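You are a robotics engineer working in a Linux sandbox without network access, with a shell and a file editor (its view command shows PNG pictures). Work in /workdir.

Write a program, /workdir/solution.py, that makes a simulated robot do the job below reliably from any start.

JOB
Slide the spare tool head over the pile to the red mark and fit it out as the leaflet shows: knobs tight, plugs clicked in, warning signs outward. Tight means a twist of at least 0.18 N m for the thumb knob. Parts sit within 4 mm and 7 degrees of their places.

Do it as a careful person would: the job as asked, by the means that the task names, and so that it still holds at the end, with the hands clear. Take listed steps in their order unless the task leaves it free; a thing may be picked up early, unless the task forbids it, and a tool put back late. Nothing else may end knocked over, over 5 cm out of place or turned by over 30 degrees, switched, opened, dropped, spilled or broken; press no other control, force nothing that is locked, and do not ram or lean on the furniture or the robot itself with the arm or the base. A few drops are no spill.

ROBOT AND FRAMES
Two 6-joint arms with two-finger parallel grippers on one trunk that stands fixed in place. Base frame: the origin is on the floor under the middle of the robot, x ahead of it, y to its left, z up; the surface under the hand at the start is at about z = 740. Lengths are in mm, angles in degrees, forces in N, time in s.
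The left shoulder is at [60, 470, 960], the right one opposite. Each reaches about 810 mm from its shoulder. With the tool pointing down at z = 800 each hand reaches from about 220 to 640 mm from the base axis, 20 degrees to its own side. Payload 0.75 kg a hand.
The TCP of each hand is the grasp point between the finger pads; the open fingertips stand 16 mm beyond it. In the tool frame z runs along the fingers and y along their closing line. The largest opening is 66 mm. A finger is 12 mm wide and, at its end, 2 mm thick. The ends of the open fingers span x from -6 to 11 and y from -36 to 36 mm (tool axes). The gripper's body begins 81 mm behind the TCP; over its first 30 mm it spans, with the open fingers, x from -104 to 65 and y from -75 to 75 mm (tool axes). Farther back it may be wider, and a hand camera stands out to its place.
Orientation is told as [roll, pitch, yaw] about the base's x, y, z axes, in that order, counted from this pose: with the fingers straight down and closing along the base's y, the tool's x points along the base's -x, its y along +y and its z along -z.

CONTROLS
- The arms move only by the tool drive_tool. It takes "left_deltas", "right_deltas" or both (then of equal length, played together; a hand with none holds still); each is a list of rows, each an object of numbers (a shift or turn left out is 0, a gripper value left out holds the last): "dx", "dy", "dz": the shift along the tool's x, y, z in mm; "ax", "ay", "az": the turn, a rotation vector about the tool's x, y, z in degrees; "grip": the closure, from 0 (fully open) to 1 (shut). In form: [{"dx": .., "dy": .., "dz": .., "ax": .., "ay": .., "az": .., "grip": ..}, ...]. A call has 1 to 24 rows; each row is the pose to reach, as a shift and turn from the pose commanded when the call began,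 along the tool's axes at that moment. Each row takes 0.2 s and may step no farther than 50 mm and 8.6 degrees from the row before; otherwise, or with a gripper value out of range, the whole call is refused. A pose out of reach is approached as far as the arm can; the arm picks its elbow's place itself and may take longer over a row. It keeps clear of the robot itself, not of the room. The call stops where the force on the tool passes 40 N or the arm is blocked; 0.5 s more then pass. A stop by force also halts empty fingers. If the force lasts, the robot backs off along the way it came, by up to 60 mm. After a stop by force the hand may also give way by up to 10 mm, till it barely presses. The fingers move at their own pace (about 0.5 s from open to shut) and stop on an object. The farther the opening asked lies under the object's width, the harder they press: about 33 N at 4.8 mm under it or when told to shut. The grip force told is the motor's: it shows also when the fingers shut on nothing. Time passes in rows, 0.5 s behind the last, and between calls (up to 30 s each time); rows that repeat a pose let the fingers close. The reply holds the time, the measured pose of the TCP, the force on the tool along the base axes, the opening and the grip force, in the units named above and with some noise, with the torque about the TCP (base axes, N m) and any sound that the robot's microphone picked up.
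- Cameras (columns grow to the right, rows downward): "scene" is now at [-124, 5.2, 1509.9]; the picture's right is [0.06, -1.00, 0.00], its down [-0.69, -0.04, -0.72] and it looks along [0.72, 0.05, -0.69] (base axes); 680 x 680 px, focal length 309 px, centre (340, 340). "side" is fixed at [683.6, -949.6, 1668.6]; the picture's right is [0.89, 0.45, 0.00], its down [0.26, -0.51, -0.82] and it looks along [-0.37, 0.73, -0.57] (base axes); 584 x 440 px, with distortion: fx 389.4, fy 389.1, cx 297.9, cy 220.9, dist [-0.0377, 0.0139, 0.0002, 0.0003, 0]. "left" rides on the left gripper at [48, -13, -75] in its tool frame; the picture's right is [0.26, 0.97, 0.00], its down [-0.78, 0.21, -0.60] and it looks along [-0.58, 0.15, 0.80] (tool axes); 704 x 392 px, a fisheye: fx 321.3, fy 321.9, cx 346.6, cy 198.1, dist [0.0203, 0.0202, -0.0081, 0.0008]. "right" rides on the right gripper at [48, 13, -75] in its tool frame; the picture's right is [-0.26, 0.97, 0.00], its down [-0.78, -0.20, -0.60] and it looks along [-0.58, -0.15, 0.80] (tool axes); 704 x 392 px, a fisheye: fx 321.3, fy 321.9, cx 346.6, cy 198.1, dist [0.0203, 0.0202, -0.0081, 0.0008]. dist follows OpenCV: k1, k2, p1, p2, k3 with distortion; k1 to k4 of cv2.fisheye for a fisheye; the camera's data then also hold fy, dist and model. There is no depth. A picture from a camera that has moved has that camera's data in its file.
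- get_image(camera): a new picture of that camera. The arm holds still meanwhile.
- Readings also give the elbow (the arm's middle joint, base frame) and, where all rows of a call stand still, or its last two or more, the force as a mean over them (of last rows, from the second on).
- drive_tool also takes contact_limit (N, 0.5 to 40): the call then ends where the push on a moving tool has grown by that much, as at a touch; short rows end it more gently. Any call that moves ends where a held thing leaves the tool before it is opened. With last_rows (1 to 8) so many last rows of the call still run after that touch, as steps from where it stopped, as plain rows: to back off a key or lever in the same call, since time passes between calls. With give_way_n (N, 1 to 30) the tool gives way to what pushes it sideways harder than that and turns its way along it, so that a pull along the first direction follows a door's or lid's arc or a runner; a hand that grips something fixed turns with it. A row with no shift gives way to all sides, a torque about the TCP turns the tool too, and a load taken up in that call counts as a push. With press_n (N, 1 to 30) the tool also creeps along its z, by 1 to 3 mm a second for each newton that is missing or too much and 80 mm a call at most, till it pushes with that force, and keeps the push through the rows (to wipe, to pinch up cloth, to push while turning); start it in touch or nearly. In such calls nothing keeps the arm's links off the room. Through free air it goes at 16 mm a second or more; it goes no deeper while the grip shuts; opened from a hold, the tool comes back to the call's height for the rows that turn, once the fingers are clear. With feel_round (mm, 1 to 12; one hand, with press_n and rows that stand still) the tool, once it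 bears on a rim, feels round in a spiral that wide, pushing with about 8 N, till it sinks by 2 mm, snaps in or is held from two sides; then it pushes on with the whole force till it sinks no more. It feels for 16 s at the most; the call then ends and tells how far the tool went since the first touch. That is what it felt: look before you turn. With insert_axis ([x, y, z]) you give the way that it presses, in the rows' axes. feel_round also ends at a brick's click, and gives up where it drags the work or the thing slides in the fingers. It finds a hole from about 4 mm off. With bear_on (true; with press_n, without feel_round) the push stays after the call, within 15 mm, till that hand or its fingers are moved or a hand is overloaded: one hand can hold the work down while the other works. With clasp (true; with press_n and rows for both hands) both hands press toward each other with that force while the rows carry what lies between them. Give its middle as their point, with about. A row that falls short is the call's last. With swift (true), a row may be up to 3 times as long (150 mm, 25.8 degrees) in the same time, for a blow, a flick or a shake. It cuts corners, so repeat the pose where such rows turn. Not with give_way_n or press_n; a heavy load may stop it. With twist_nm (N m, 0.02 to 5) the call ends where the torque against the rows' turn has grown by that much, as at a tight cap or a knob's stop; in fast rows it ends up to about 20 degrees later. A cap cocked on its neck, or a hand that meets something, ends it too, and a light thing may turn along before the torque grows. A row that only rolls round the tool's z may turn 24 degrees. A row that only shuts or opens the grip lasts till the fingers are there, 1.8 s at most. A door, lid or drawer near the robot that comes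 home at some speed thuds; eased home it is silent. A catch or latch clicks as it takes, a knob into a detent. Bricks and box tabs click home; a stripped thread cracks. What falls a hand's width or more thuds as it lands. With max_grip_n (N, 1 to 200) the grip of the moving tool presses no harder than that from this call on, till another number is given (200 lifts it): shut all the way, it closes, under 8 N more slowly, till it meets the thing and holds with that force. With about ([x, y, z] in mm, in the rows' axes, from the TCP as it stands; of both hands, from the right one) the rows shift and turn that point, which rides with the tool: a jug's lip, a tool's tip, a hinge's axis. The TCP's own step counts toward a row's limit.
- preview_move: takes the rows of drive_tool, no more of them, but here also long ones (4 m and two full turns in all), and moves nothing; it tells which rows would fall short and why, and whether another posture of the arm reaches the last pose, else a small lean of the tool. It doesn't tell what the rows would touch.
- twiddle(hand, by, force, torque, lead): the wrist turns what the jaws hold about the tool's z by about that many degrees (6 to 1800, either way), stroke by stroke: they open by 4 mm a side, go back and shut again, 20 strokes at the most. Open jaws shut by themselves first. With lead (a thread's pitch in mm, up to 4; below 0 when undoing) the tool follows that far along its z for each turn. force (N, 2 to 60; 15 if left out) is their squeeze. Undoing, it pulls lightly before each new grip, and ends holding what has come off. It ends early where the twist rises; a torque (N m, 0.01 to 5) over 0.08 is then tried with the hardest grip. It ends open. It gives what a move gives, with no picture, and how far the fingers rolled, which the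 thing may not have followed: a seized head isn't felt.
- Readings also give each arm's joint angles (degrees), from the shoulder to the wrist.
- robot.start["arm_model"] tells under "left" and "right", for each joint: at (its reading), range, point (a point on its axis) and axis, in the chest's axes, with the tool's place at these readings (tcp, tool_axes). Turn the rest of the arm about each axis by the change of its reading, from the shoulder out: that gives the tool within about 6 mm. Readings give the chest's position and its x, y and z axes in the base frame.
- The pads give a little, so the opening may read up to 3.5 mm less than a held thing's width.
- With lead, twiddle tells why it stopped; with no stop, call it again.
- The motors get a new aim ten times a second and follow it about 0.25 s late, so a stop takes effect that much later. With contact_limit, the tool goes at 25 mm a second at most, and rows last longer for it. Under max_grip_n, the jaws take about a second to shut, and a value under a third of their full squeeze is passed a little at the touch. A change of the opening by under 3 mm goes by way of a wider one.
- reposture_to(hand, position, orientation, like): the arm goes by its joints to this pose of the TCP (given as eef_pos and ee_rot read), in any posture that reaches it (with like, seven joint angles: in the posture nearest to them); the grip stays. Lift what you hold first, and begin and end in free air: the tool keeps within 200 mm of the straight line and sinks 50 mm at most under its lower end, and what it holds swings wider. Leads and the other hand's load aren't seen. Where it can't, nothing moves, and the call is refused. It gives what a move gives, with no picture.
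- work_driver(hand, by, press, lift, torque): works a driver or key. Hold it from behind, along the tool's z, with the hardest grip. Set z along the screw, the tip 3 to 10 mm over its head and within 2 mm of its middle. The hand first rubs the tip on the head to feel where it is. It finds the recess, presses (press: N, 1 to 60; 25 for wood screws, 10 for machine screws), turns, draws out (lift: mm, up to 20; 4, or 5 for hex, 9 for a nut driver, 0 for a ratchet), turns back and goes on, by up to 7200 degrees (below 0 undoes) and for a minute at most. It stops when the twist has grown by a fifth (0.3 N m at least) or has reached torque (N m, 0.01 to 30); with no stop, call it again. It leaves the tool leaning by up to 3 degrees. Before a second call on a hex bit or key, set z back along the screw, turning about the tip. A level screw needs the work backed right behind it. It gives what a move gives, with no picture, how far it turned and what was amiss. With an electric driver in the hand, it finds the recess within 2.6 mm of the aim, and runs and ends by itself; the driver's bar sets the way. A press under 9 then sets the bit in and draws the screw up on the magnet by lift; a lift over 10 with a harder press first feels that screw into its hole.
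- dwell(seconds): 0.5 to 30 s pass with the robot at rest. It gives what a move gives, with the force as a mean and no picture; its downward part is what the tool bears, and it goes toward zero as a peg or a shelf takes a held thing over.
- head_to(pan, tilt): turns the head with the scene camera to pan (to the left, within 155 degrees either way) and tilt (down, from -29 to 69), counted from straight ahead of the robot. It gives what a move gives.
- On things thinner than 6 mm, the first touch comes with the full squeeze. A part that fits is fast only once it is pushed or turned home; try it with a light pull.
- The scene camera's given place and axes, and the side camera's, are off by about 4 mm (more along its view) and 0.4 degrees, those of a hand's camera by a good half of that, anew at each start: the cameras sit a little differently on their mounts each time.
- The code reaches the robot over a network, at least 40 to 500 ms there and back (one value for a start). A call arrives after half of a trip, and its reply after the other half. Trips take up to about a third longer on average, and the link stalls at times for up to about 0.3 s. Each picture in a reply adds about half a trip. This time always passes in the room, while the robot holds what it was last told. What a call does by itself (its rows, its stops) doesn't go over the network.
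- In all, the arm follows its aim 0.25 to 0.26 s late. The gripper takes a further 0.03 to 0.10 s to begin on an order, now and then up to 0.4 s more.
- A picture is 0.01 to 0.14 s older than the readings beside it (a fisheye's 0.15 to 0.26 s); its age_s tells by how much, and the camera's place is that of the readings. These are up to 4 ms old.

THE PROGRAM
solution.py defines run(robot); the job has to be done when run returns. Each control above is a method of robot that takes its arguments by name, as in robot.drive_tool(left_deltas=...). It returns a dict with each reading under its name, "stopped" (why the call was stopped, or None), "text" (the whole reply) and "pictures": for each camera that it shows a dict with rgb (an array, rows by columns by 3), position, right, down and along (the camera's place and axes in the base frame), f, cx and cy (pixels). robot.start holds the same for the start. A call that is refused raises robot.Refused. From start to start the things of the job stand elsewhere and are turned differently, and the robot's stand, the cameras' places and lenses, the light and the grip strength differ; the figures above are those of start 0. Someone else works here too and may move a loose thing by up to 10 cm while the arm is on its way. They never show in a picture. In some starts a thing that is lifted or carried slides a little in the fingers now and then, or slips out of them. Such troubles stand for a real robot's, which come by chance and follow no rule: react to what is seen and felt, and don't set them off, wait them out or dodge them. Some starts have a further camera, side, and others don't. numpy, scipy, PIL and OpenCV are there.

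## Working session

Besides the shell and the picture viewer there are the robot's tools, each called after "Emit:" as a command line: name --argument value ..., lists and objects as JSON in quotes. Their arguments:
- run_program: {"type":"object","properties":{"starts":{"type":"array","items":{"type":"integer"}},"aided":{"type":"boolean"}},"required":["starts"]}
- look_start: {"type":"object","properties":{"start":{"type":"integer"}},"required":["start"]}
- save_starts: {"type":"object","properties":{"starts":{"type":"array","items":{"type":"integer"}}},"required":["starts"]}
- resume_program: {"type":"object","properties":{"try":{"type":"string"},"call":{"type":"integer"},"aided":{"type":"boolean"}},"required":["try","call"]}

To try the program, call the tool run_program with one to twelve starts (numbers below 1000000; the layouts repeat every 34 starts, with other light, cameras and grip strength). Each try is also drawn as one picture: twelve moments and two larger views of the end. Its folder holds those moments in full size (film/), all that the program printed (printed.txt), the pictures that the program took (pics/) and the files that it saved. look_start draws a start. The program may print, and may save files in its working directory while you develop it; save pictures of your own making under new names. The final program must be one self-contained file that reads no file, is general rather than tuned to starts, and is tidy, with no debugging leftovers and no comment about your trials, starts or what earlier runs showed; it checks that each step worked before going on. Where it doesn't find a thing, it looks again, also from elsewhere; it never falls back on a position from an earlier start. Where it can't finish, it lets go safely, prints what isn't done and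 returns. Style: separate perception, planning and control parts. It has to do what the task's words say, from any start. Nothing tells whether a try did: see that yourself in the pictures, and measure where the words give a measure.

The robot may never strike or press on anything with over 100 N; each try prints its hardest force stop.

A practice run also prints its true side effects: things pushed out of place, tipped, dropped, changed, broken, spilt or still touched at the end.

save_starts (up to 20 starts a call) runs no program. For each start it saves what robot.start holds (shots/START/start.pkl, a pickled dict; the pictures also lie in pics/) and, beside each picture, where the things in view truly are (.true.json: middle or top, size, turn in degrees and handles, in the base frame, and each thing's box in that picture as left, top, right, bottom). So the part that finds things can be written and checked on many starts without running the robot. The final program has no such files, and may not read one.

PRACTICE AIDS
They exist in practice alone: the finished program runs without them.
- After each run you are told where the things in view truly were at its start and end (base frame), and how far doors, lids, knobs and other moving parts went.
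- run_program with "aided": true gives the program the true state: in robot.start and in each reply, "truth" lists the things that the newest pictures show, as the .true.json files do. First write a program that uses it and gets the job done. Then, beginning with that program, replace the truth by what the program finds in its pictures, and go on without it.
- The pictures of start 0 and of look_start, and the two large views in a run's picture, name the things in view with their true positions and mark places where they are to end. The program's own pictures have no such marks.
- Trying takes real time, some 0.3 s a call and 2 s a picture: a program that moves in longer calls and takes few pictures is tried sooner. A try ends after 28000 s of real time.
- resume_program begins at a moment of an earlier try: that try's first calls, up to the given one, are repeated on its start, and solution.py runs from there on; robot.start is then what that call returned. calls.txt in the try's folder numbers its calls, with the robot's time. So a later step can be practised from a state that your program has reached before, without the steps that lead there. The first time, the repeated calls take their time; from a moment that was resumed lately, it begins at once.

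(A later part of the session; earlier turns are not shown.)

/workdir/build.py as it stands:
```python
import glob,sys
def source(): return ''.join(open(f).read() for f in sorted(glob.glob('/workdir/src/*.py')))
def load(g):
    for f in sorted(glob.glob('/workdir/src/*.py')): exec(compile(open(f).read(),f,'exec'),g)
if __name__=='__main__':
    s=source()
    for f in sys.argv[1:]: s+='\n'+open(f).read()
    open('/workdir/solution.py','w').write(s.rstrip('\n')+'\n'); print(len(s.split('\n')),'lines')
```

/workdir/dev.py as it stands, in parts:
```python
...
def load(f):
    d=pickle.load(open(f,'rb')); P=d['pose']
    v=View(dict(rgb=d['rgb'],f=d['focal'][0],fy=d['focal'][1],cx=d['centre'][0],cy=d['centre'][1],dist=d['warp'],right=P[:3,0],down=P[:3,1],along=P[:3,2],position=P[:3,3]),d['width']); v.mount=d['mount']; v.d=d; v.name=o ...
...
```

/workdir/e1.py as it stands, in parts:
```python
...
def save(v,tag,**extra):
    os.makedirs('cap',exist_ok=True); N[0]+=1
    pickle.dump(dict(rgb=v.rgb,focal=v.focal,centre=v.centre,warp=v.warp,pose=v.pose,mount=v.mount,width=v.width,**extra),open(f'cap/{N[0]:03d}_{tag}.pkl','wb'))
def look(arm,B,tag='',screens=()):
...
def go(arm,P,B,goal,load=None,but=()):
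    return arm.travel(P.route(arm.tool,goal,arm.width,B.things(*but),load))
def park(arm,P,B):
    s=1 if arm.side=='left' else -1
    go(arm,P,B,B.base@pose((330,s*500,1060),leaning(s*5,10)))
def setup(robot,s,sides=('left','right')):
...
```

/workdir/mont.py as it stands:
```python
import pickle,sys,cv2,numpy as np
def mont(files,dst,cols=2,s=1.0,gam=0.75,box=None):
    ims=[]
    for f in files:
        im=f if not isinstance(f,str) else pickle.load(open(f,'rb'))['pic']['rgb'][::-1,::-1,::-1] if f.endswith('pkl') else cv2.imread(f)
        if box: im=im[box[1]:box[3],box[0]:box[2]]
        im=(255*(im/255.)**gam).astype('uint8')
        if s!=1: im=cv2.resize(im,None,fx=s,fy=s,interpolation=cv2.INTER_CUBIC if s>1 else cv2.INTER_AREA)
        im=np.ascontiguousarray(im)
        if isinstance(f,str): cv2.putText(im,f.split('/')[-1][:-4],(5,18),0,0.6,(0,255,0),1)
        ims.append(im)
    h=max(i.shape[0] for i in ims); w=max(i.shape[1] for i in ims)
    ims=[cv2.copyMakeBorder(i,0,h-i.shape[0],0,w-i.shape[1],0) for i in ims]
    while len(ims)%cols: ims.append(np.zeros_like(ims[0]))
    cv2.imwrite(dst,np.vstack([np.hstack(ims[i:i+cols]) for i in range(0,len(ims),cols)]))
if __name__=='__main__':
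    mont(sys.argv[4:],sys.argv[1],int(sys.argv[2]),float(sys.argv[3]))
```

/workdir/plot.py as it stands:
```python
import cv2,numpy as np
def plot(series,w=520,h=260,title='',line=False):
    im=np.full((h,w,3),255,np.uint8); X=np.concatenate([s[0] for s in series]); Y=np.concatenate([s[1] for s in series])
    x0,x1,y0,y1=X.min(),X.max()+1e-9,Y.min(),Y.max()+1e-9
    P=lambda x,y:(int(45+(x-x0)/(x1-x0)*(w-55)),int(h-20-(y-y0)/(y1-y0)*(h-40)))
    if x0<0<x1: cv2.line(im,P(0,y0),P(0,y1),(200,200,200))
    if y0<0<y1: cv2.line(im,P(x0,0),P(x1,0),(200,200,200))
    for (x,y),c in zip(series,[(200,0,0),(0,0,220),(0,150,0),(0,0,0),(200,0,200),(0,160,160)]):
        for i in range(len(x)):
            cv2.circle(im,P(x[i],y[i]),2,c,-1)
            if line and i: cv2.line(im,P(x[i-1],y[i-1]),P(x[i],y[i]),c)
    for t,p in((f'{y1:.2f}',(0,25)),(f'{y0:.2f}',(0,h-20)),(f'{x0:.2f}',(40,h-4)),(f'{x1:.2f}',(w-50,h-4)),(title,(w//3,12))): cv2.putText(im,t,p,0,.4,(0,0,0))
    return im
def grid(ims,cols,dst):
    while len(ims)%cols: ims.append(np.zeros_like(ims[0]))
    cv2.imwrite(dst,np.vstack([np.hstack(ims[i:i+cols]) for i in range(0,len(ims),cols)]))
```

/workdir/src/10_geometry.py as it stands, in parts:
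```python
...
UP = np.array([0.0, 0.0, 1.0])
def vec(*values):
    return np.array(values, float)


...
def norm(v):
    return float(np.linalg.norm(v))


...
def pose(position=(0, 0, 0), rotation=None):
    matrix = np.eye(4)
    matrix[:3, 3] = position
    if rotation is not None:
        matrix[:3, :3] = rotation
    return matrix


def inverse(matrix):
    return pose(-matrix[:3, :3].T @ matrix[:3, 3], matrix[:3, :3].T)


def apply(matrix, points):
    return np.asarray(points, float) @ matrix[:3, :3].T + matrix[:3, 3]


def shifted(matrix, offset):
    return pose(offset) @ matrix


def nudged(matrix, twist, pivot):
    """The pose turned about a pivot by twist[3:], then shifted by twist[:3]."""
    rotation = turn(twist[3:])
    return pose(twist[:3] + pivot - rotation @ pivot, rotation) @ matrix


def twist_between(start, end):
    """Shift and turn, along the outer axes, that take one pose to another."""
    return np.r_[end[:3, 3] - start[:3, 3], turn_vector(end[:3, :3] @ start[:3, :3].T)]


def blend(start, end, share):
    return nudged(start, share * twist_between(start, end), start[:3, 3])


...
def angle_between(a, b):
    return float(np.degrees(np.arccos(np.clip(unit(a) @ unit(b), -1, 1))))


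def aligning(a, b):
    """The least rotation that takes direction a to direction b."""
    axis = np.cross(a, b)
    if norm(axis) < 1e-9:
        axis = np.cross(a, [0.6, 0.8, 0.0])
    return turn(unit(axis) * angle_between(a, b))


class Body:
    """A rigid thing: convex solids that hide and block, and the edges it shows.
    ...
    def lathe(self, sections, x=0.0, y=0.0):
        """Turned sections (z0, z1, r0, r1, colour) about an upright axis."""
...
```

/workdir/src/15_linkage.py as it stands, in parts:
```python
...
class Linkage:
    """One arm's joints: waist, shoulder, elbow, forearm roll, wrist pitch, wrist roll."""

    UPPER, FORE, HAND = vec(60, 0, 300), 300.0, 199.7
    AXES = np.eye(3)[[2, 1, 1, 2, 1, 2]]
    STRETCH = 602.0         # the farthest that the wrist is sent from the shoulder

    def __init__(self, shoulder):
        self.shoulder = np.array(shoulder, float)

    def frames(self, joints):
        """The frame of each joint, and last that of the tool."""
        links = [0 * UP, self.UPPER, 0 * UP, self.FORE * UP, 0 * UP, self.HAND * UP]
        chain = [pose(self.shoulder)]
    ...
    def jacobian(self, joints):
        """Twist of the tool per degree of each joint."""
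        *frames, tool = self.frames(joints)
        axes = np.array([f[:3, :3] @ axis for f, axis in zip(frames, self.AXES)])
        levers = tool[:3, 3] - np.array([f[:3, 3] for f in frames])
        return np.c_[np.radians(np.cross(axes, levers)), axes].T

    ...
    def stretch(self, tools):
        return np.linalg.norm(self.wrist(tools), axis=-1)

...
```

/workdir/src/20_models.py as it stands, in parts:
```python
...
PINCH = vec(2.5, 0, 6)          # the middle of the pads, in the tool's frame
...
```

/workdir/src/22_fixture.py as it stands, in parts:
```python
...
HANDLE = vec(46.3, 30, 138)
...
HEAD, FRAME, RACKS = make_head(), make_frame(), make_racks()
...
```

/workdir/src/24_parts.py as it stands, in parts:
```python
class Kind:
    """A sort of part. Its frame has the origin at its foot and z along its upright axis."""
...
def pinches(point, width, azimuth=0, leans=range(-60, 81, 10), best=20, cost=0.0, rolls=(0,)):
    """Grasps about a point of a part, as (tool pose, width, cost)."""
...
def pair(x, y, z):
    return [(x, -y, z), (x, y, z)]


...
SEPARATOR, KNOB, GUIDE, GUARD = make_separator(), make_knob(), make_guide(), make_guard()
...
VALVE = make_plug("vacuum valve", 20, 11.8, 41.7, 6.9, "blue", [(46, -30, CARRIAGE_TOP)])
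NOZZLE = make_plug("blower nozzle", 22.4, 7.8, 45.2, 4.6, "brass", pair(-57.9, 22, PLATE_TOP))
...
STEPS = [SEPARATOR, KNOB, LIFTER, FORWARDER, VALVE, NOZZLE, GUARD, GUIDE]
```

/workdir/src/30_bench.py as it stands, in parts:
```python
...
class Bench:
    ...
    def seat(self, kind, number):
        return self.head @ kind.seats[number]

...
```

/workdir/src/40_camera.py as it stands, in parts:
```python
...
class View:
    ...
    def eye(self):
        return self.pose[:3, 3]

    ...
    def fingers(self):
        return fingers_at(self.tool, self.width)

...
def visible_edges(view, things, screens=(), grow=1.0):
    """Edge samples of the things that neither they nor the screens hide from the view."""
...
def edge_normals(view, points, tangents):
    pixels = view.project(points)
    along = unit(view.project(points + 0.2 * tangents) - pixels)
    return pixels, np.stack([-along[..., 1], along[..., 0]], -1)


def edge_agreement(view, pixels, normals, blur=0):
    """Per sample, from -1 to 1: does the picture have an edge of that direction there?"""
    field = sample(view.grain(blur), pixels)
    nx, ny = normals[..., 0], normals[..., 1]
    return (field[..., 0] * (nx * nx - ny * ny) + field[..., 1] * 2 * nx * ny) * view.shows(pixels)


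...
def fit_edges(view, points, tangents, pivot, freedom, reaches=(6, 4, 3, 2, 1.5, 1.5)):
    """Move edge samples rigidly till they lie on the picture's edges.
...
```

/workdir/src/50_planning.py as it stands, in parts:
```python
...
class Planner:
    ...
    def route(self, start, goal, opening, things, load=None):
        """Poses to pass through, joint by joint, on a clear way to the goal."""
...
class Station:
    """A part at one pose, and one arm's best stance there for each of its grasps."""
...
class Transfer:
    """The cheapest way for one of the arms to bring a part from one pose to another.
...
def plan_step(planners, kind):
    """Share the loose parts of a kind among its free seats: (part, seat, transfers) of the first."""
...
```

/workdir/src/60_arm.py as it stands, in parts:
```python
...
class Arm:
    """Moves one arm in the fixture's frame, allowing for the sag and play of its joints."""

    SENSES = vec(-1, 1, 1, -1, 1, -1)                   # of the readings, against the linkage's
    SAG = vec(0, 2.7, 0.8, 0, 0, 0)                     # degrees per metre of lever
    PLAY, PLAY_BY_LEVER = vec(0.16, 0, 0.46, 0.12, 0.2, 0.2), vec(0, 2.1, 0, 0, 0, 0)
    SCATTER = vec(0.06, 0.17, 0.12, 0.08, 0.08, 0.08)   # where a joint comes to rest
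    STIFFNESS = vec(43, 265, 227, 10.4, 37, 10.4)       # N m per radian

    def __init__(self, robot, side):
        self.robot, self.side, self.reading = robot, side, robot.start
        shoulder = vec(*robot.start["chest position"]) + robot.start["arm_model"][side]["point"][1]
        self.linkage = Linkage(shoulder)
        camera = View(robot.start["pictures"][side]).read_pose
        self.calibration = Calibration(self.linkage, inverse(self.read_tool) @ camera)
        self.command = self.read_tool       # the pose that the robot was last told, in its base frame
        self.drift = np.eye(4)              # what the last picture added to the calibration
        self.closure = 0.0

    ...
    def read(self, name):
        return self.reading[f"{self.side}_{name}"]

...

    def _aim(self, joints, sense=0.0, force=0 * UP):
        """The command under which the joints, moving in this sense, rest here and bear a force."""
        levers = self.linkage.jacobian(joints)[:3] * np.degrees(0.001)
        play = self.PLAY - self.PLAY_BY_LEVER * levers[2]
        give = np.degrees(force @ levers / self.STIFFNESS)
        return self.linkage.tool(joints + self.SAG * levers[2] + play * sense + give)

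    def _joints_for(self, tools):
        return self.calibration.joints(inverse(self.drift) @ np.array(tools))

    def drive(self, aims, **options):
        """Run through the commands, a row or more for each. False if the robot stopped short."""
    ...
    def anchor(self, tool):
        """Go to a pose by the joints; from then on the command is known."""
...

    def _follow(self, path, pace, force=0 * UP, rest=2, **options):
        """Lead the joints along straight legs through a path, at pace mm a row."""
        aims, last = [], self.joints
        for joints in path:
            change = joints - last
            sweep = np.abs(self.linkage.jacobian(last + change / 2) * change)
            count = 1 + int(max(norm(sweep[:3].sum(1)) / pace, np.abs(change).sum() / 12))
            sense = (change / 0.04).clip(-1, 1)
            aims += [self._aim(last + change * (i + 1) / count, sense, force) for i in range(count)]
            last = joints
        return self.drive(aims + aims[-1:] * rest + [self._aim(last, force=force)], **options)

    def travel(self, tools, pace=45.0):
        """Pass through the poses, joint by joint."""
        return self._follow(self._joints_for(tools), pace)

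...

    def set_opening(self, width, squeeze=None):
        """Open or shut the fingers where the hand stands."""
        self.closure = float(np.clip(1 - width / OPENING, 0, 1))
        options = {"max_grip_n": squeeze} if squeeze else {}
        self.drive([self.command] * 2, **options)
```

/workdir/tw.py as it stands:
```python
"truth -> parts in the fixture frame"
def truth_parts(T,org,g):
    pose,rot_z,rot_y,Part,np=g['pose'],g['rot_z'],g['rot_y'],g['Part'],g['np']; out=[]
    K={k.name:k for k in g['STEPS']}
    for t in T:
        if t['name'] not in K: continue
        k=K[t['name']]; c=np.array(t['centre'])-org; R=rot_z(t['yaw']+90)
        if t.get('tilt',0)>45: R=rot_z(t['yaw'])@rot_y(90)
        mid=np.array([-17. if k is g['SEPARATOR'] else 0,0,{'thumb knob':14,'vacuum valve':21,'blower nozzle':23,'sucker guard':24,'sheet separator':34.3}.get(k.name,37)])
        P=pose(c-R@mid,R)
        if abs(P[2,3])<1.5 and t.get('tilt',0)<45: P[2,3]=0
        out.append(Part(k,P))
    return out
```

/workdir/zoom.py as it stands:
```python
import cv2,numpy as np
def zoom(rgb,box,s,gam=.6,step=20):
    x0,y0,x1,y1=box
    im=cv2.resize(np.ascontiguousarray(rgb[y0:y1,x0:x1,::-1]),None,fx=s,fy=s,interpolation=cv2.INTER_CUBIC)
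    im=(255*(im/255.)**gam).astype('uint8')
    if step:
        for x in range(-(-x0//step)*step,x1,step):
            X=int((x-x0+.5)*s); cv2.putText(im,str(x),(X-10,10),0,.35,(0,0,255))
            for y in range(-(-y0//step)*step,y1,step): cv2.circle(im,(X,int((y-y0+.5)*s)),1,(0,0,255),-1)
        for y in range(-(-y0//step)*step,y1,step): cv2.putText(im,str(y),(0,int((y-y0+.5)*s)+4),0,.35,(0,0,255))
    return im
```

```bash
cd /workdir && python - <<'E'
from dev import *
from plot import *
D=pickle.load(open('runs/015_start10/pulse.pkl','rb')); ims=[]
n=np.arange(len(D)); U=np.array([d[1] for d in D]); Q=np.array([d[2] for d in D]); Jn=np.array([d[3] for d in D])
for j in range(2): ims.append(plot([(n,U[:,j]),(n,Q[:,j])],w=760,h=260,title=('radial','tangential')[j],line=True))
ims.append(plot([(n,Q[:,2]-U[:,2])],w=760,h=260,title='z miss',line=True))
ims.append(plot([(n,Q[:,k]) for k in(3,4,5)],w=760,h=260,title='rot',line=True))
grid(ims,2,'v/a.png')
for d in D[:12]: print(d[1],d[2],d[3])
E
```

```text
[0. 0. 0.] [ 0.   0.  -0.1  0.   0.   0. ] [46.5 36.3 55.5 -0.5 68.4  1.6]
[4. 0. 0.] [ 2.83 -0.28  7.2   0.   -0.8  -0.  ] [46.5 36.3 54.2 -0.6 68.8  1.6]
[0. 0. 0.] [ 1.41 -0.28  3.6   0.   -0.3  -0.  ] [46.5 36.3 54.8 -0.6 68.7  1.6]
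[4. 0. 0.] [ 2.76 -0.21  7.5   0.   -0.8  -0.  ] [46.5 36.3 54.2 -0.6 68.9  1.6]
[0. 0. 0.] [ 0.92 -0.21  2.5   0.   -0.2  -0.  ] [46.5 36.3 55.  -0.6 68.6  1.6]
[4. 0. 0.] [ 2.9  -0.21  7.8   0.   -0.8  -0.  ] [46.5 36.3 54.1 -0.6 68.9  1.6]
[0. 0. 0.] [ 0.28 -0.57  0.    0.   -0.   -0.1 ] [46.5 36.3 55.5 -0.6 68.4  1.6]
[4. 0. 0.] [ 2.26 -0.57  5.2  -0.   -0.6  -0.1 ] [46.5 36.3 54.6 -0.6 68.7  1.6]
[0. 0. 0.] [ 0.71 -0.42  1.8  -0.   -0.2  -0.1 ] [46.6 36.3 55.1 -0.6 68.6  1.6]
[4. 0. 0.] [ 2.76 -0.64  6.9  -0.   -0.8  -0.1 ] [46.6 36.3 54.3 -0.6 68.8  1.6]
[0. 0. 0.] [ 1.27 -0.57  3.5  -0.   -0.4  -0.1 ] [46.6 36.3 54.8 -0.6 68.7  1.6]
[4. 0. 0.] [ 3.39 -0.71  9.2  -0.   -0.9  -0.1 ] [46.6 36.3 53.8 -0.6 69.1  1.6]
```

View /workdir/v/a.png

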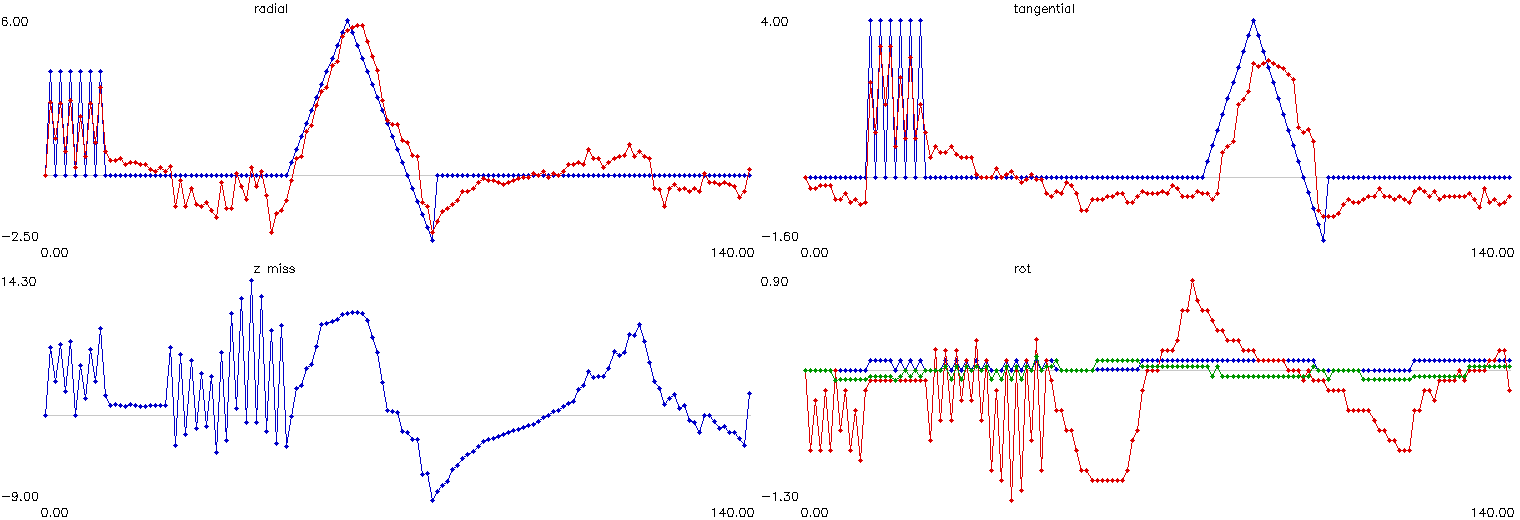

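```bash
cd /workdir
python - <<'E'
p='src/60_arm.py'; s=open(p).read()
a=s.index('    SAG = vec'); b=s.index('    def __init__')
s=s[:a]+'''    SAG = vec(0, 2.5, 0.9, 0, 2.5, 0)                   # degrees per metre of lever
    PLAY, PLAY_BY_LEVER = vec(0.12, 0, 0.35, 0, 0, 0), vec(0, 1.8, 0, 0, 0, 0)
    STIFFNESS = vec(100, 280, 500, 20, 55, 20)          # N m per radian

'''+s[b:]
a=s.index('    def _aim(self'); b=s.index('    def _joints_for')
s=s[:a]+'''    def _slack(self, joints, force=0 * UP):
        """How far each joint's aim leads it at rest under a force, and its play about that."""
        levers = self.linkage.jacobian(joints)[:3] * np.degrees(0.001)
        give = np.degrees(force @ levers / self.STIFFNESS)
        return self.SAG * levers[2] + give, self.PLAY - self.PLAY_BY_LEVER * levers[2]

    def _aim(self, joints, sense=0.0, force=0 * UP):
        """The command under which the joints, moving in this sense, come to rest here."""
        lead, play = self._slack(joints, force)
        return self.linkage.tool(joints + lead + play * sense)

'''+s[b:]
a=s.index('    def _follow(self'); b=s.index('    def set_opening')
s=s[:a]+'''    def travel(self, tools, pace=45.0, **options):
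        """Pass through the poses, joint by joint, at pace mm a row."""
        aims, last = [], self.joints
        for joints in self._joints_for(tools):
            change = joints - last
            sweep = self.linkage.jacobian(last + change / 2) @ change
            count = 1 + int(max(norm(sweep[:3]) / pace, norm(sweep[3:]) / 8))
            sense = (change / 0.1).clip(-1, 1)
            aims += [self._aim(last + change * (i + 1) / count, sense) for i in range(count)]
            last = joints
        return self.drive(aims + aims[-1:] * 2, **options)

    def line(self, goal, pace=12.0, **options):
        """Go to a pose in a straight line."""
        start = self.tool
        count = 1 + int(norm(goal[:3, 3] - start[:3, 3]) / pace)
        return self.travel([blend(start, goal, (i + 1) / count) for i in range(count)], **options)

    def glide(self, shift, point=PINCH, pace=8.0, **options):
        """Shift a point of the tool in a straight line, and leave the commanded turn as it is.

        This is the arm's steadiest motion. The rows are found by trying them on a model
        of the joints, each of which rests until its aim has crossed its play.
        """
        command, joints, start = self.command, self.joints, apply(self.tool, point)
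        lead, play = self._slack(joints)
        ahead = self.linkage.joints(command) - joints
        low, high = np.minimum(lead - play, ahead), np.maximum(lead + play, ahead)
        low[3:] = high[3:] = ahead[3:]
        aims, count = [], 1 + int(norm(shift) / pace)
        for i in range(count):
            for _ in range(90):
                aim = self.linkage.joints(command)
                rest = joints.clip(aim - high, aim - low)
                miss = start + shift * (i + 1) / count - apply(self.drift @ self.calibration.tool(rest), point)
                if norm(miss) < 0.05 or self.linkage.stretch(command) > self.linkage.FULL_STRETCH:
                    break
                command = shifted(command, 0.35 * miss @ self.calibration.stand[:3, :3])
            aims.append(command)
            joints = rest
        return self.drive(aims + aims[-1:], **options)

    def settle(self, goal, point, slack, tries=6):
        """Glide till a point of the tool is within slack (along x, y and z) of the goal."""
        for attempt in range(tries + 1):
            miss = goal - apply(self.tool, point)
            if norm(miss / slack) <= 1 or attempt == tries or not self.glide(miss, point):
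                return norm(miss / slack) <= 1

    def press(self, force, rows=4):
        """Bear on what the tool touches with about this force; 0 takes all strain off the joints."""
        joints = self.joints
        sense = np.sign(force @ self.linkage.jacobian(joints)[:3])
        aim = self._aim(joints, sense, force)
        return self.drive([blend(self.command, aim, min(1.0, (i + 1) / 2)) for i in range(rows)])

'''+s[b:]
open(p,'w').write(s)
p='src/15_linkage.py'; s=open(p).read()
s=s.replace("    STRETCH = 602.0         # the farthest that the wrist is sent from the shoulder","    FULL_STRETCH = 605.5    # from the shoulder to the wrist\n    STRETCH = 602.0         # the most that is planned for")
open(p,'w').write(s)
E
cat > src/44_parts_seen.py <<'E'


# =============================================================================
# Perception: the pose of a part that is roughly known
# =============================================================================

def fit_thing(view, thing, screens, freedom, pivot, trials=()):
    """Fit a body's pose to the view, starting also from the likeliest of some trial twists.

    Returns the pose and its fit.
    """
    body, where = thing
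    starts = [where]
    points, tangents = visible_edges(view, [thing], screens)
    if len(trials) and len(points) >= 8:
        motions = np.array([nudged(np.eye(4), twist, pivot) for twist in trials])
        turns = np.swapaxes(motions[:, :3, :3], 1, 2)
        pixels, normals = edge_normals(view, points @ turns + motions[:, None, :3, 3], tangents @ turns)
        scores = edge_agreement(view, pixels, normals, 1.2).mean(1)
        while len(starts) < 4:
            best = scores.argmax()
            starts.append(motions[best] @ where)
            scores[np.linalg.norm(pixels - pixels[best], axis=2).mean(1) < 4] = -1
    found = []
    for start in starts:
        for reaches in ((4, 3, 2), (2, 1.5, 1.5)):
            fit = fit_edges(view, *visible_edges(view, [(body, start)], screens), pivot, freedom, reaches)
            start = fit.motion @ start
        found.append((start, fit))
    return max(found, key=lambda pair: pair[1].support)


def twist_grid(*axes):
    """All sums of steps along some twists, each given as (twist of one step, steps either way)."""
    ranges = [[k * np.asarray(twist, float) for k in range(-count, count + 1)] for twist, count in axes]
    return np.array([sum(steps) for steps in itertools.product(*ranges)])


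def fit_standing(view, part, screens, doubt=3.0):
    """The pose of a part that stands on something, within doubt mm of where it is believed."""
    x, y, _, _, _, yaw = np.eye(6)
    freedom = np.diag([doubt, doubt, 0.4, 0.5, 0.5, 0.01 if part.kind.round else 3.0])
    axes = [(x * doubt / 3, 5), (y * doubt / 3, 5)] + [(4 * yaw, 1)] * (not part.kind.round)
    return fit_thing(view, part.thing, screens + view.fingers(), freedom, part.middle, twist_grid(*axes))


def fit_held(view, kind, hold, screens):
    """The pose in the tool's frame of a part between the fingers, which may have slid or swung."""
    tool = view.tool
    axes = np.kron(np.eye(2), tool[:3, :3])
    freedom = axes @ np.diag([2, 0.5, 2, 2, 5, 2])
    trials = twist_grid((1.2 * axes[:, 0], 3), (1.5 * axes[:, 2], 3), (3 * axes[:, 4], 3))
    where, fit = fit_thing(view, (kind.body, tool @ hold), screens + view.fingers(), freedom,
                           apply(tool, PINCH), trials)
    return inverse(tool) @ where, fit
E
cat >> e1.py <<'E'
def f2(x): return np.array2string(np.array(x,float),precision=1,separator=' ')
def snd(a): return [l for l in a.reading['text'].split('\n') if not l.startswith(('left_','right_','time_s','chest','left joints','right joints'))]
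def slide(B,A,P):
    K=Kind('handle',Body(3).lathe([(0,1,1,1,'red')]),[],0,pinches(vec(0,0,0),22),36)
    things=[(FRAME,np.eye(4))]; mk=lambda y:[Station(p,K,pose(HANDLE+(0,y,3)),5,things) for p in P.values()]
    t=Transfer(mk(0),mk(-40)); a=A[t.side]; st=t.take
    a.set_opening(st.opening); go(a,P[t.side],B,st.outside); look(a,B); a.line(st.tool); a.settle(apply(st.tool,PINCH),PINCH,vec(1,1,3)); a.set_opening(0,20)
    p0=a.tool[:3,3]; print('handle width',a.width)
    for d in(20,20,3,3): a.glide(vec(0,-d,0)); print(f2(a.tool[:3,3]-p0),a.read('wrist_force'),snd(a))
    a.press(0*UP,2); a.set_opening(st.opening); a.line(shifted(a.tool,st.way_out)); B.head=pose((0,-40,0)); v=look(a,B,'slid'); print('slid',v.fit and v.fit.support)
    return a
def take(a,Pl,B,part,t):
    k=part.kind; st=t.take; a.set_opening(st.opening); go(a,Pl,B,st.outside); a.drive([a.command]); v=look(a,B)
    w,f=fit_standing(v,part,B.things(part)); save(v,'pre',kind=k.name,where=w); d=twist_between(part.pose,w); print(' pre',f2(d),round(f.support,2),f.count)
    w=nudged(part.pose,d*(1,1,0,0,0,1),part.pose[:3,3]); T=w@inverse(part.pose)@st.tool; part.pose=w
    a.line(T); a.settle(apply(T,PINCH),PINCH,vec(.8,.8,1.5)); T0=a.tool; a.set_opening(0,200); hold=inverse(a.tool)@part.pose
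    print(' grasp miss',f2(twist_between(T,T0)),f2(twist_between(T0,a.tool)),'width',a.width,k.widths[t.grasp],a.read('finger_force'))
    a.glide(30*UP); a.drive([a.command]); v=look_held(a,B,part,hold,'held'); return v.hold
def look_held(a,B,part,hold,tag):
    part.pose=a.tool@hold; v=look(a,B); h,f=fit_held(v,part.kind,hold,B.things(part)); v.hold=h; save(v,tag,kind=part.kind.name,where=v.tool@h); part.pose=a.tool@h
    print('  ',tag,f2(twist_between(hold@pose(apply(inverse(hold),PINCH)),h@pose(apply(inverse(hold),PINCH)))),round(f.support,2),f.count,f2(f.spread),'cam',v.fit and (round(v.fit.support,2),f2(v.fit.spread[:3]*10)),'w',a.width); return v
def upright(kind,place,hold,tool):
    "tool pose that puts the held part at place"
    if not kind.round: return place@inverse(hold)
    R=aligning((tool@hold)[:3,2],place[:3,2])@tool[:3,:3]; return pose(place[:3,3]-R@hold[:3,3],R)
def hover(a,Pl,B,part,t,hold,seat,over):
    k=part.kind; place=t.place.copy(); place[:3,3]=seat[:3,3]; T=shifted(upright(k,place,hold,t.put.tool),(k.entry+over+10)*UP)
    a.travel(Pl.route(a.tool,T,a.width,B.things(part),apply(hold,k.skin))); a.drive([a.command])
    hold=look_held(a,B,part,hold,'hover').hold; T=shifted(upright(k,place,hold,t.put.tool),(k.entry+over)*UP); a.line(T); hold=look_held(a,B,part,hold,'near').hold
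    print(' tilt',f2(twist_between(T,a.tool)))
    return hold
def tipof(k): return vec(0,0,65.5 if k is SEPARATOR else 0)
def descend(a,k,hold,seat,over,to):
    tip=apply(hold,tipof(k)); G=apply(seat,tipof(k)); n0=a.reading['time_s']
    ok=a.settle(G+(k.entry+over)*UP,tip,vec(.4,.4,1.5)); print(' settle',ok,f2(apply(a.tool,tip)-G-(k.entry+over)*UP),round(a.reading['time_s']-n0,1))
    for h in to:
        a.glide(G+h*UP-apply(a.tool,tip),tip,pace=5); print('  down to',h,f2(apply(a.tool,tip)-G),a.read('wrist_force'),a.width,snd(a))
    return tip,G
def leave(a,B,part,t,seat,n):
    a.press(0*UP,2); a.set_opening(t.put.opening); a.line(shifted(a.tool,t.put.way_out)); a.drive([a.command]); part.pose=seat; part.seat=n; v=look(a,B)
    w,f=fit_thing(v,part.thing,B.things(part)+v.fingers(),np.diag([1,1,5,2,2,2.]),part.middle,twist_grid((np.eye(6)[2]*1.5,10))); save(v,'after',kind=part.kind.name,where=w); print(' after',f2(twist_between(seat,w)),round(f.support,2),snd(a))
E
cat > e2.py <<'E'
def run(robot):
    B,A,P,org=setup(robot,10); last=slide(B,A,P)
    for k in STEPS:
        for _ in k.seats:
            if k is KNOB and _ is k.seats[1]: continue
            part,n,ts=plan_step(list(P.values()),k)
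            if len(ts)>1: print('relay skipped'); break
            t=ts[0]; a=A[t.side]; seat=B.seat(k,n); print('==',k.name,n,t.side,'lean',round(angle_between(t.put.tool[:3,2],-UP)),'call t',a.reading['time_s'])
            if a is not last: park(last,P[last.side],B)
            last=a
            hold=take(a,P[t.side],B,part,t); hold=hover(a,P[t.side],B,part,t,hold,seat,4)
            tip,G=descend(a,k,hold,seat,4,[k.entry-5]+([k.entry/2] if k.entry>25 else [])+[k.short])
            if k in(VALVE,NOZZLE,GUARD):
                for F in(8,15,22): a.press(-F*UP); print('  press',F,f2(apply(a.tool,tip)-G),a.read('wrist_force'),snd(a))
            look_held(a,B,part,hold,'in')
            if k is KNOB:
                a.press(0*UP,2)
                for i in range(3):
                    a.reading=robot.twiddle(hand=a.side,by=720,force=15,torque=.25,lead=1.0); print(f2(apply(a.tool,tip)-G),snd(a))
                a.command=a._aim(a.joints); a.closure=1-a.width/66; a.line(shifted(a.tool,40*UP)); a.anchor(shifted(a.tool,20*UP)); a.line(shifted(a.tool,-30*UP))
            leave(a,B,part,t,seat,n)
    park(last,P[last.side],B)
E
python build.py e1.py e2.py
```

```text
1435 lines
```

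Emit:
run_program --starts '[10]' --aided true

```text
start 10: the program ran to its end; ended at 627 s after 446 calls; force stops 5, the hardest at 40 N; side effects: none; picture: runs/016_start10/film.png
truly, at the start (base frame, mm): lifting sucker middle [322.0, 340.0, 777.0], turned 90.0 degrees; forwarding sucker middle [534.0, 221.0, 777.0], turned 113.0 degrees; sheet separator middle [514.0, -511.0, 774.0], turned 38.0 degrees; rear guide middle [495.0, -290.0, 777.0], turned -90.0 degrees; lifting sucker middle [332.0, 148.0, 777.0], turned -138.0 degrees; forwarding sucker middle [455.0, 494.0, 777.0], turned 134.0 degrees; sheet separator middle [333.0, -161.0, 774.0], turned -176.0 degrees; rear guide middle [495.0, -380.0, 777.0], turned -90.0 degrees; sucker guard middle [565.0, -335.0, 764.0], turned -90.0 degrees; blower nozzle middle [291.0, 268.0, 763.0], turned -2.0 degrees; thumb knob middle [640.0, -373.0, 754.0], turned -20.0 degrees; blower nozzle middle [391.0, 182.0, 763.0], turned -4.0 degrees; thumb knob middle [396.0, -297.0, 754.0], turned 36.0 degrees; vacuum valve middle [330.0, -21.0, 761.0], turned -146.0 degrees; spare tool head middle [489.0, 21.0, 836.0], slid to 0.0 (shut 0.0, open 40.0)
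truly, at the end (base frame, mm): lifting sucker middle [488.0, -12.0, 877.0], turned 5.0 degrees; forwarding sucker middle [487.0, -93.0, 877.0], turned 133.0 degrees; sheet separator middle [514.0, -511.0, 774.0], turned 38.0 degrees; rear guide middle [495.0, -290.0, 777.0], turned -90.0 degrees; lifting sucker middle [332.0, 148.0, 777.0], turned -138.0 degrees; forwarding sucker middle [478.0, 47.0, 877.0], turned 86.0 degrees; sheet separator middle [314.0, 45.0, 753.0], turned 5.0 degrees; rear guide middle [495.0, -380.0, 777.0], turned -90.0 degrees; sucker guard middle [565.0, -335.0, 764.0], turned -90.0 degrees; blower nozzle middle [451.0, -26.0, 848.0], turned 72.0 degrees; thumb knob middle [640.0, -373.0, 754.0], turned -20.0 degrees; blower nozzle middle [436.0, -40.0, 863.0], turned -15.0 degrees; thumb knob middle [396.0, -297.0, 754.0], turned 36.0 degrees; vacuum valve middle [330.0, -21.0, 761.0], turned -146.0 degrees
truly, parts that move: spare tool head slides from 0 (shut) to 40 (open) mm: 0 at the start, 0 to 44.9 on the way, 19 at the end
[2.  0.7 2.  2.2 4.8 2.2] cam None w 0.0
 tilt [  21.5 -236.8 -102.8   -0.     0.    -0.1]
 settle False [  21.4 -237.5 -103. ] 1.5
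  down to 47.8 [  22.  -237.5  -45.6] [-5.1, 0.1, 0.4] 0.0 ['right hand out of reach, approached as far as the arm can: row 1 (row 1: joint 1, 2, 4 at its end (1 is at the shoulder); short by 46.0 mm and 0.0 degrees)', 'stops so far: 5, the hardest at 40 N']
  down to 26.4 [  22.2 -239.3  -45.8] [0.3, -2.7, 3.3] 0.0 ['right hand out of reach, approached as far as the arm can: row 1 (row 1: joint 1, 2, 4 at its end (1 is at the shoulder); short by 49.0 mm and 0.0 degrees)', 'stops so far: 5, the hardest at 40 N']
  down to 4 [  22.2 -239.3  -45.8] [0.6, -2.7, 2.4] 0.0 ['right hand out of reach, approached as far as the arm can: row 1 (row 1: joint 1, 2, 4 at its end (1 is at the shoulder); short by 47.0 mm and 0.0 degrees)', 'stops so far: 5, the hardest at 40 N']
   in [ 0. -0. -0. -0.  0.  0.] 0.0 0 [2.  0.7 2.  2.2 4.8 2.1] cam None w 0.0
 after [0. 0. 0. 0. 0. 0.] 0.0 ['stops so far: 5, the hardest at 40 N']
== rear guide 1 right lean 40 call t 600.0
 pre [0. 0. 0. 0. 0. 0.] 0.0 0
 grasp miss [-519.6 -176.4  437.8 -123.9  126.7   -7.5] [ 0.7  0.1  0.5  0.2  0.2 -0.3] width 0.0 18 26.1
   held [ 0.  0.  0. -0.  0. -0.] 0.0 0 [2.  0.7 2.  2.2 4.8 2.2] cam None w 0.0
   hover [-0. -0. -0. -0. -0.  0.] 0.0 0 [2.  0.7 2.  2.2 4.8 2.2] cam None w 0.0
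   near [ 0. -0.  0.  0.  0. -0.] 0.0 0 [2.  0.7 2.  2.2 4.8 2.2] cam None w 0.0
 tilt [  23.  -392.8  -99.3   -0.3    0.5    0.6]
 settle False [  21.5 -393.6 -101.4] 1.6
  down to 47.8 [  21.6 -393.7  -44.6] [-2.1, -4.4, 3.1] 0.0 ['right hand out of reach, approached as far as the arm can: row 1 (row 1: joint 1, 2, 4 at its end (1 is at the shoulder); short by 47.0 mm and 0.0 degrees)', 'stops so far: 5, the hardest at 40 N']
  down to 26.4 [  20.7 -391.9  -44.9] [-1.4, -0.9, 5.9] 0.0 ['right hand out of reach, approached as far as the arm can: row 1 (row 1: joint 1, 2, 4 at its end (1 is at the shoulder); short by 49.0 mm and 0.0 degrees)', 'stops so far: 5, the hardest at 40 N']
  down to 4 [  20.3 -392.1  -46. ] [-1.4, -1.2, 8.9] 0.0 ['right hand out of reach, approached as far as the arm can: row 1 (row 1: joint 1, 2, 4 at its end (1 is at the shoulder); short by 47.0 mm and 0.0 degrees)', 'stops so far: 5, the hardest at 40 N']
   in [ 0.  0.  0. -0. -0.  0.] 0.0 0 [2.  0.7 2.  2.2 4.8 2.2] cam None w 0.0
 after [0. 0. 0. 0. 0. 0.] 0.0 ['stops so far: 5, the hardest at 40 N']
```

```bash
cd /workdir && wc -l src/* e1.py e2.py dev.py && ls
```

```text
   13 src/00_head.py
  243 src/10_geometry.py
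   74 src/15_linkage.py
   50 src/20_models.py
   55 src/22_fixture.py
   95 src/24_parts.py
   48 src/30_bench.py
  196 src/40_camera.py
  124 src/42_calibration.py
   55 src/44_parts_seen.py
  202 src/50_planning.py
  166 src/60_arm.py
   89 e1.py
   22 e2.py
   24 dev.py
 1456 total
__pycache__
a.txt
b.txt
ba0.pkl
ba0.py
build.py
crop.py
dev.py
e1.py
e2.py
em.py
em2.py
em3.py
fix1.pkl
fix2.py
fix3.pkl
fix3.py
fix4.pkl
fix4.py
fixfit.py
fr.pkl
fr.py
fr2.py
h1.py
lay.py
mkviews.py
mont.py
p1.py
partfit.py
partfit2.py
pba.py
pics
plot.py
pnp7.pkl
pnp7b.pkl
runs
shots
solution.py
src
start0
t1.py
t2.py
t3.py
truth.py
tw.py
v
views.pkl
vis.py
xarm.py
xlib.py
zoom.py
```

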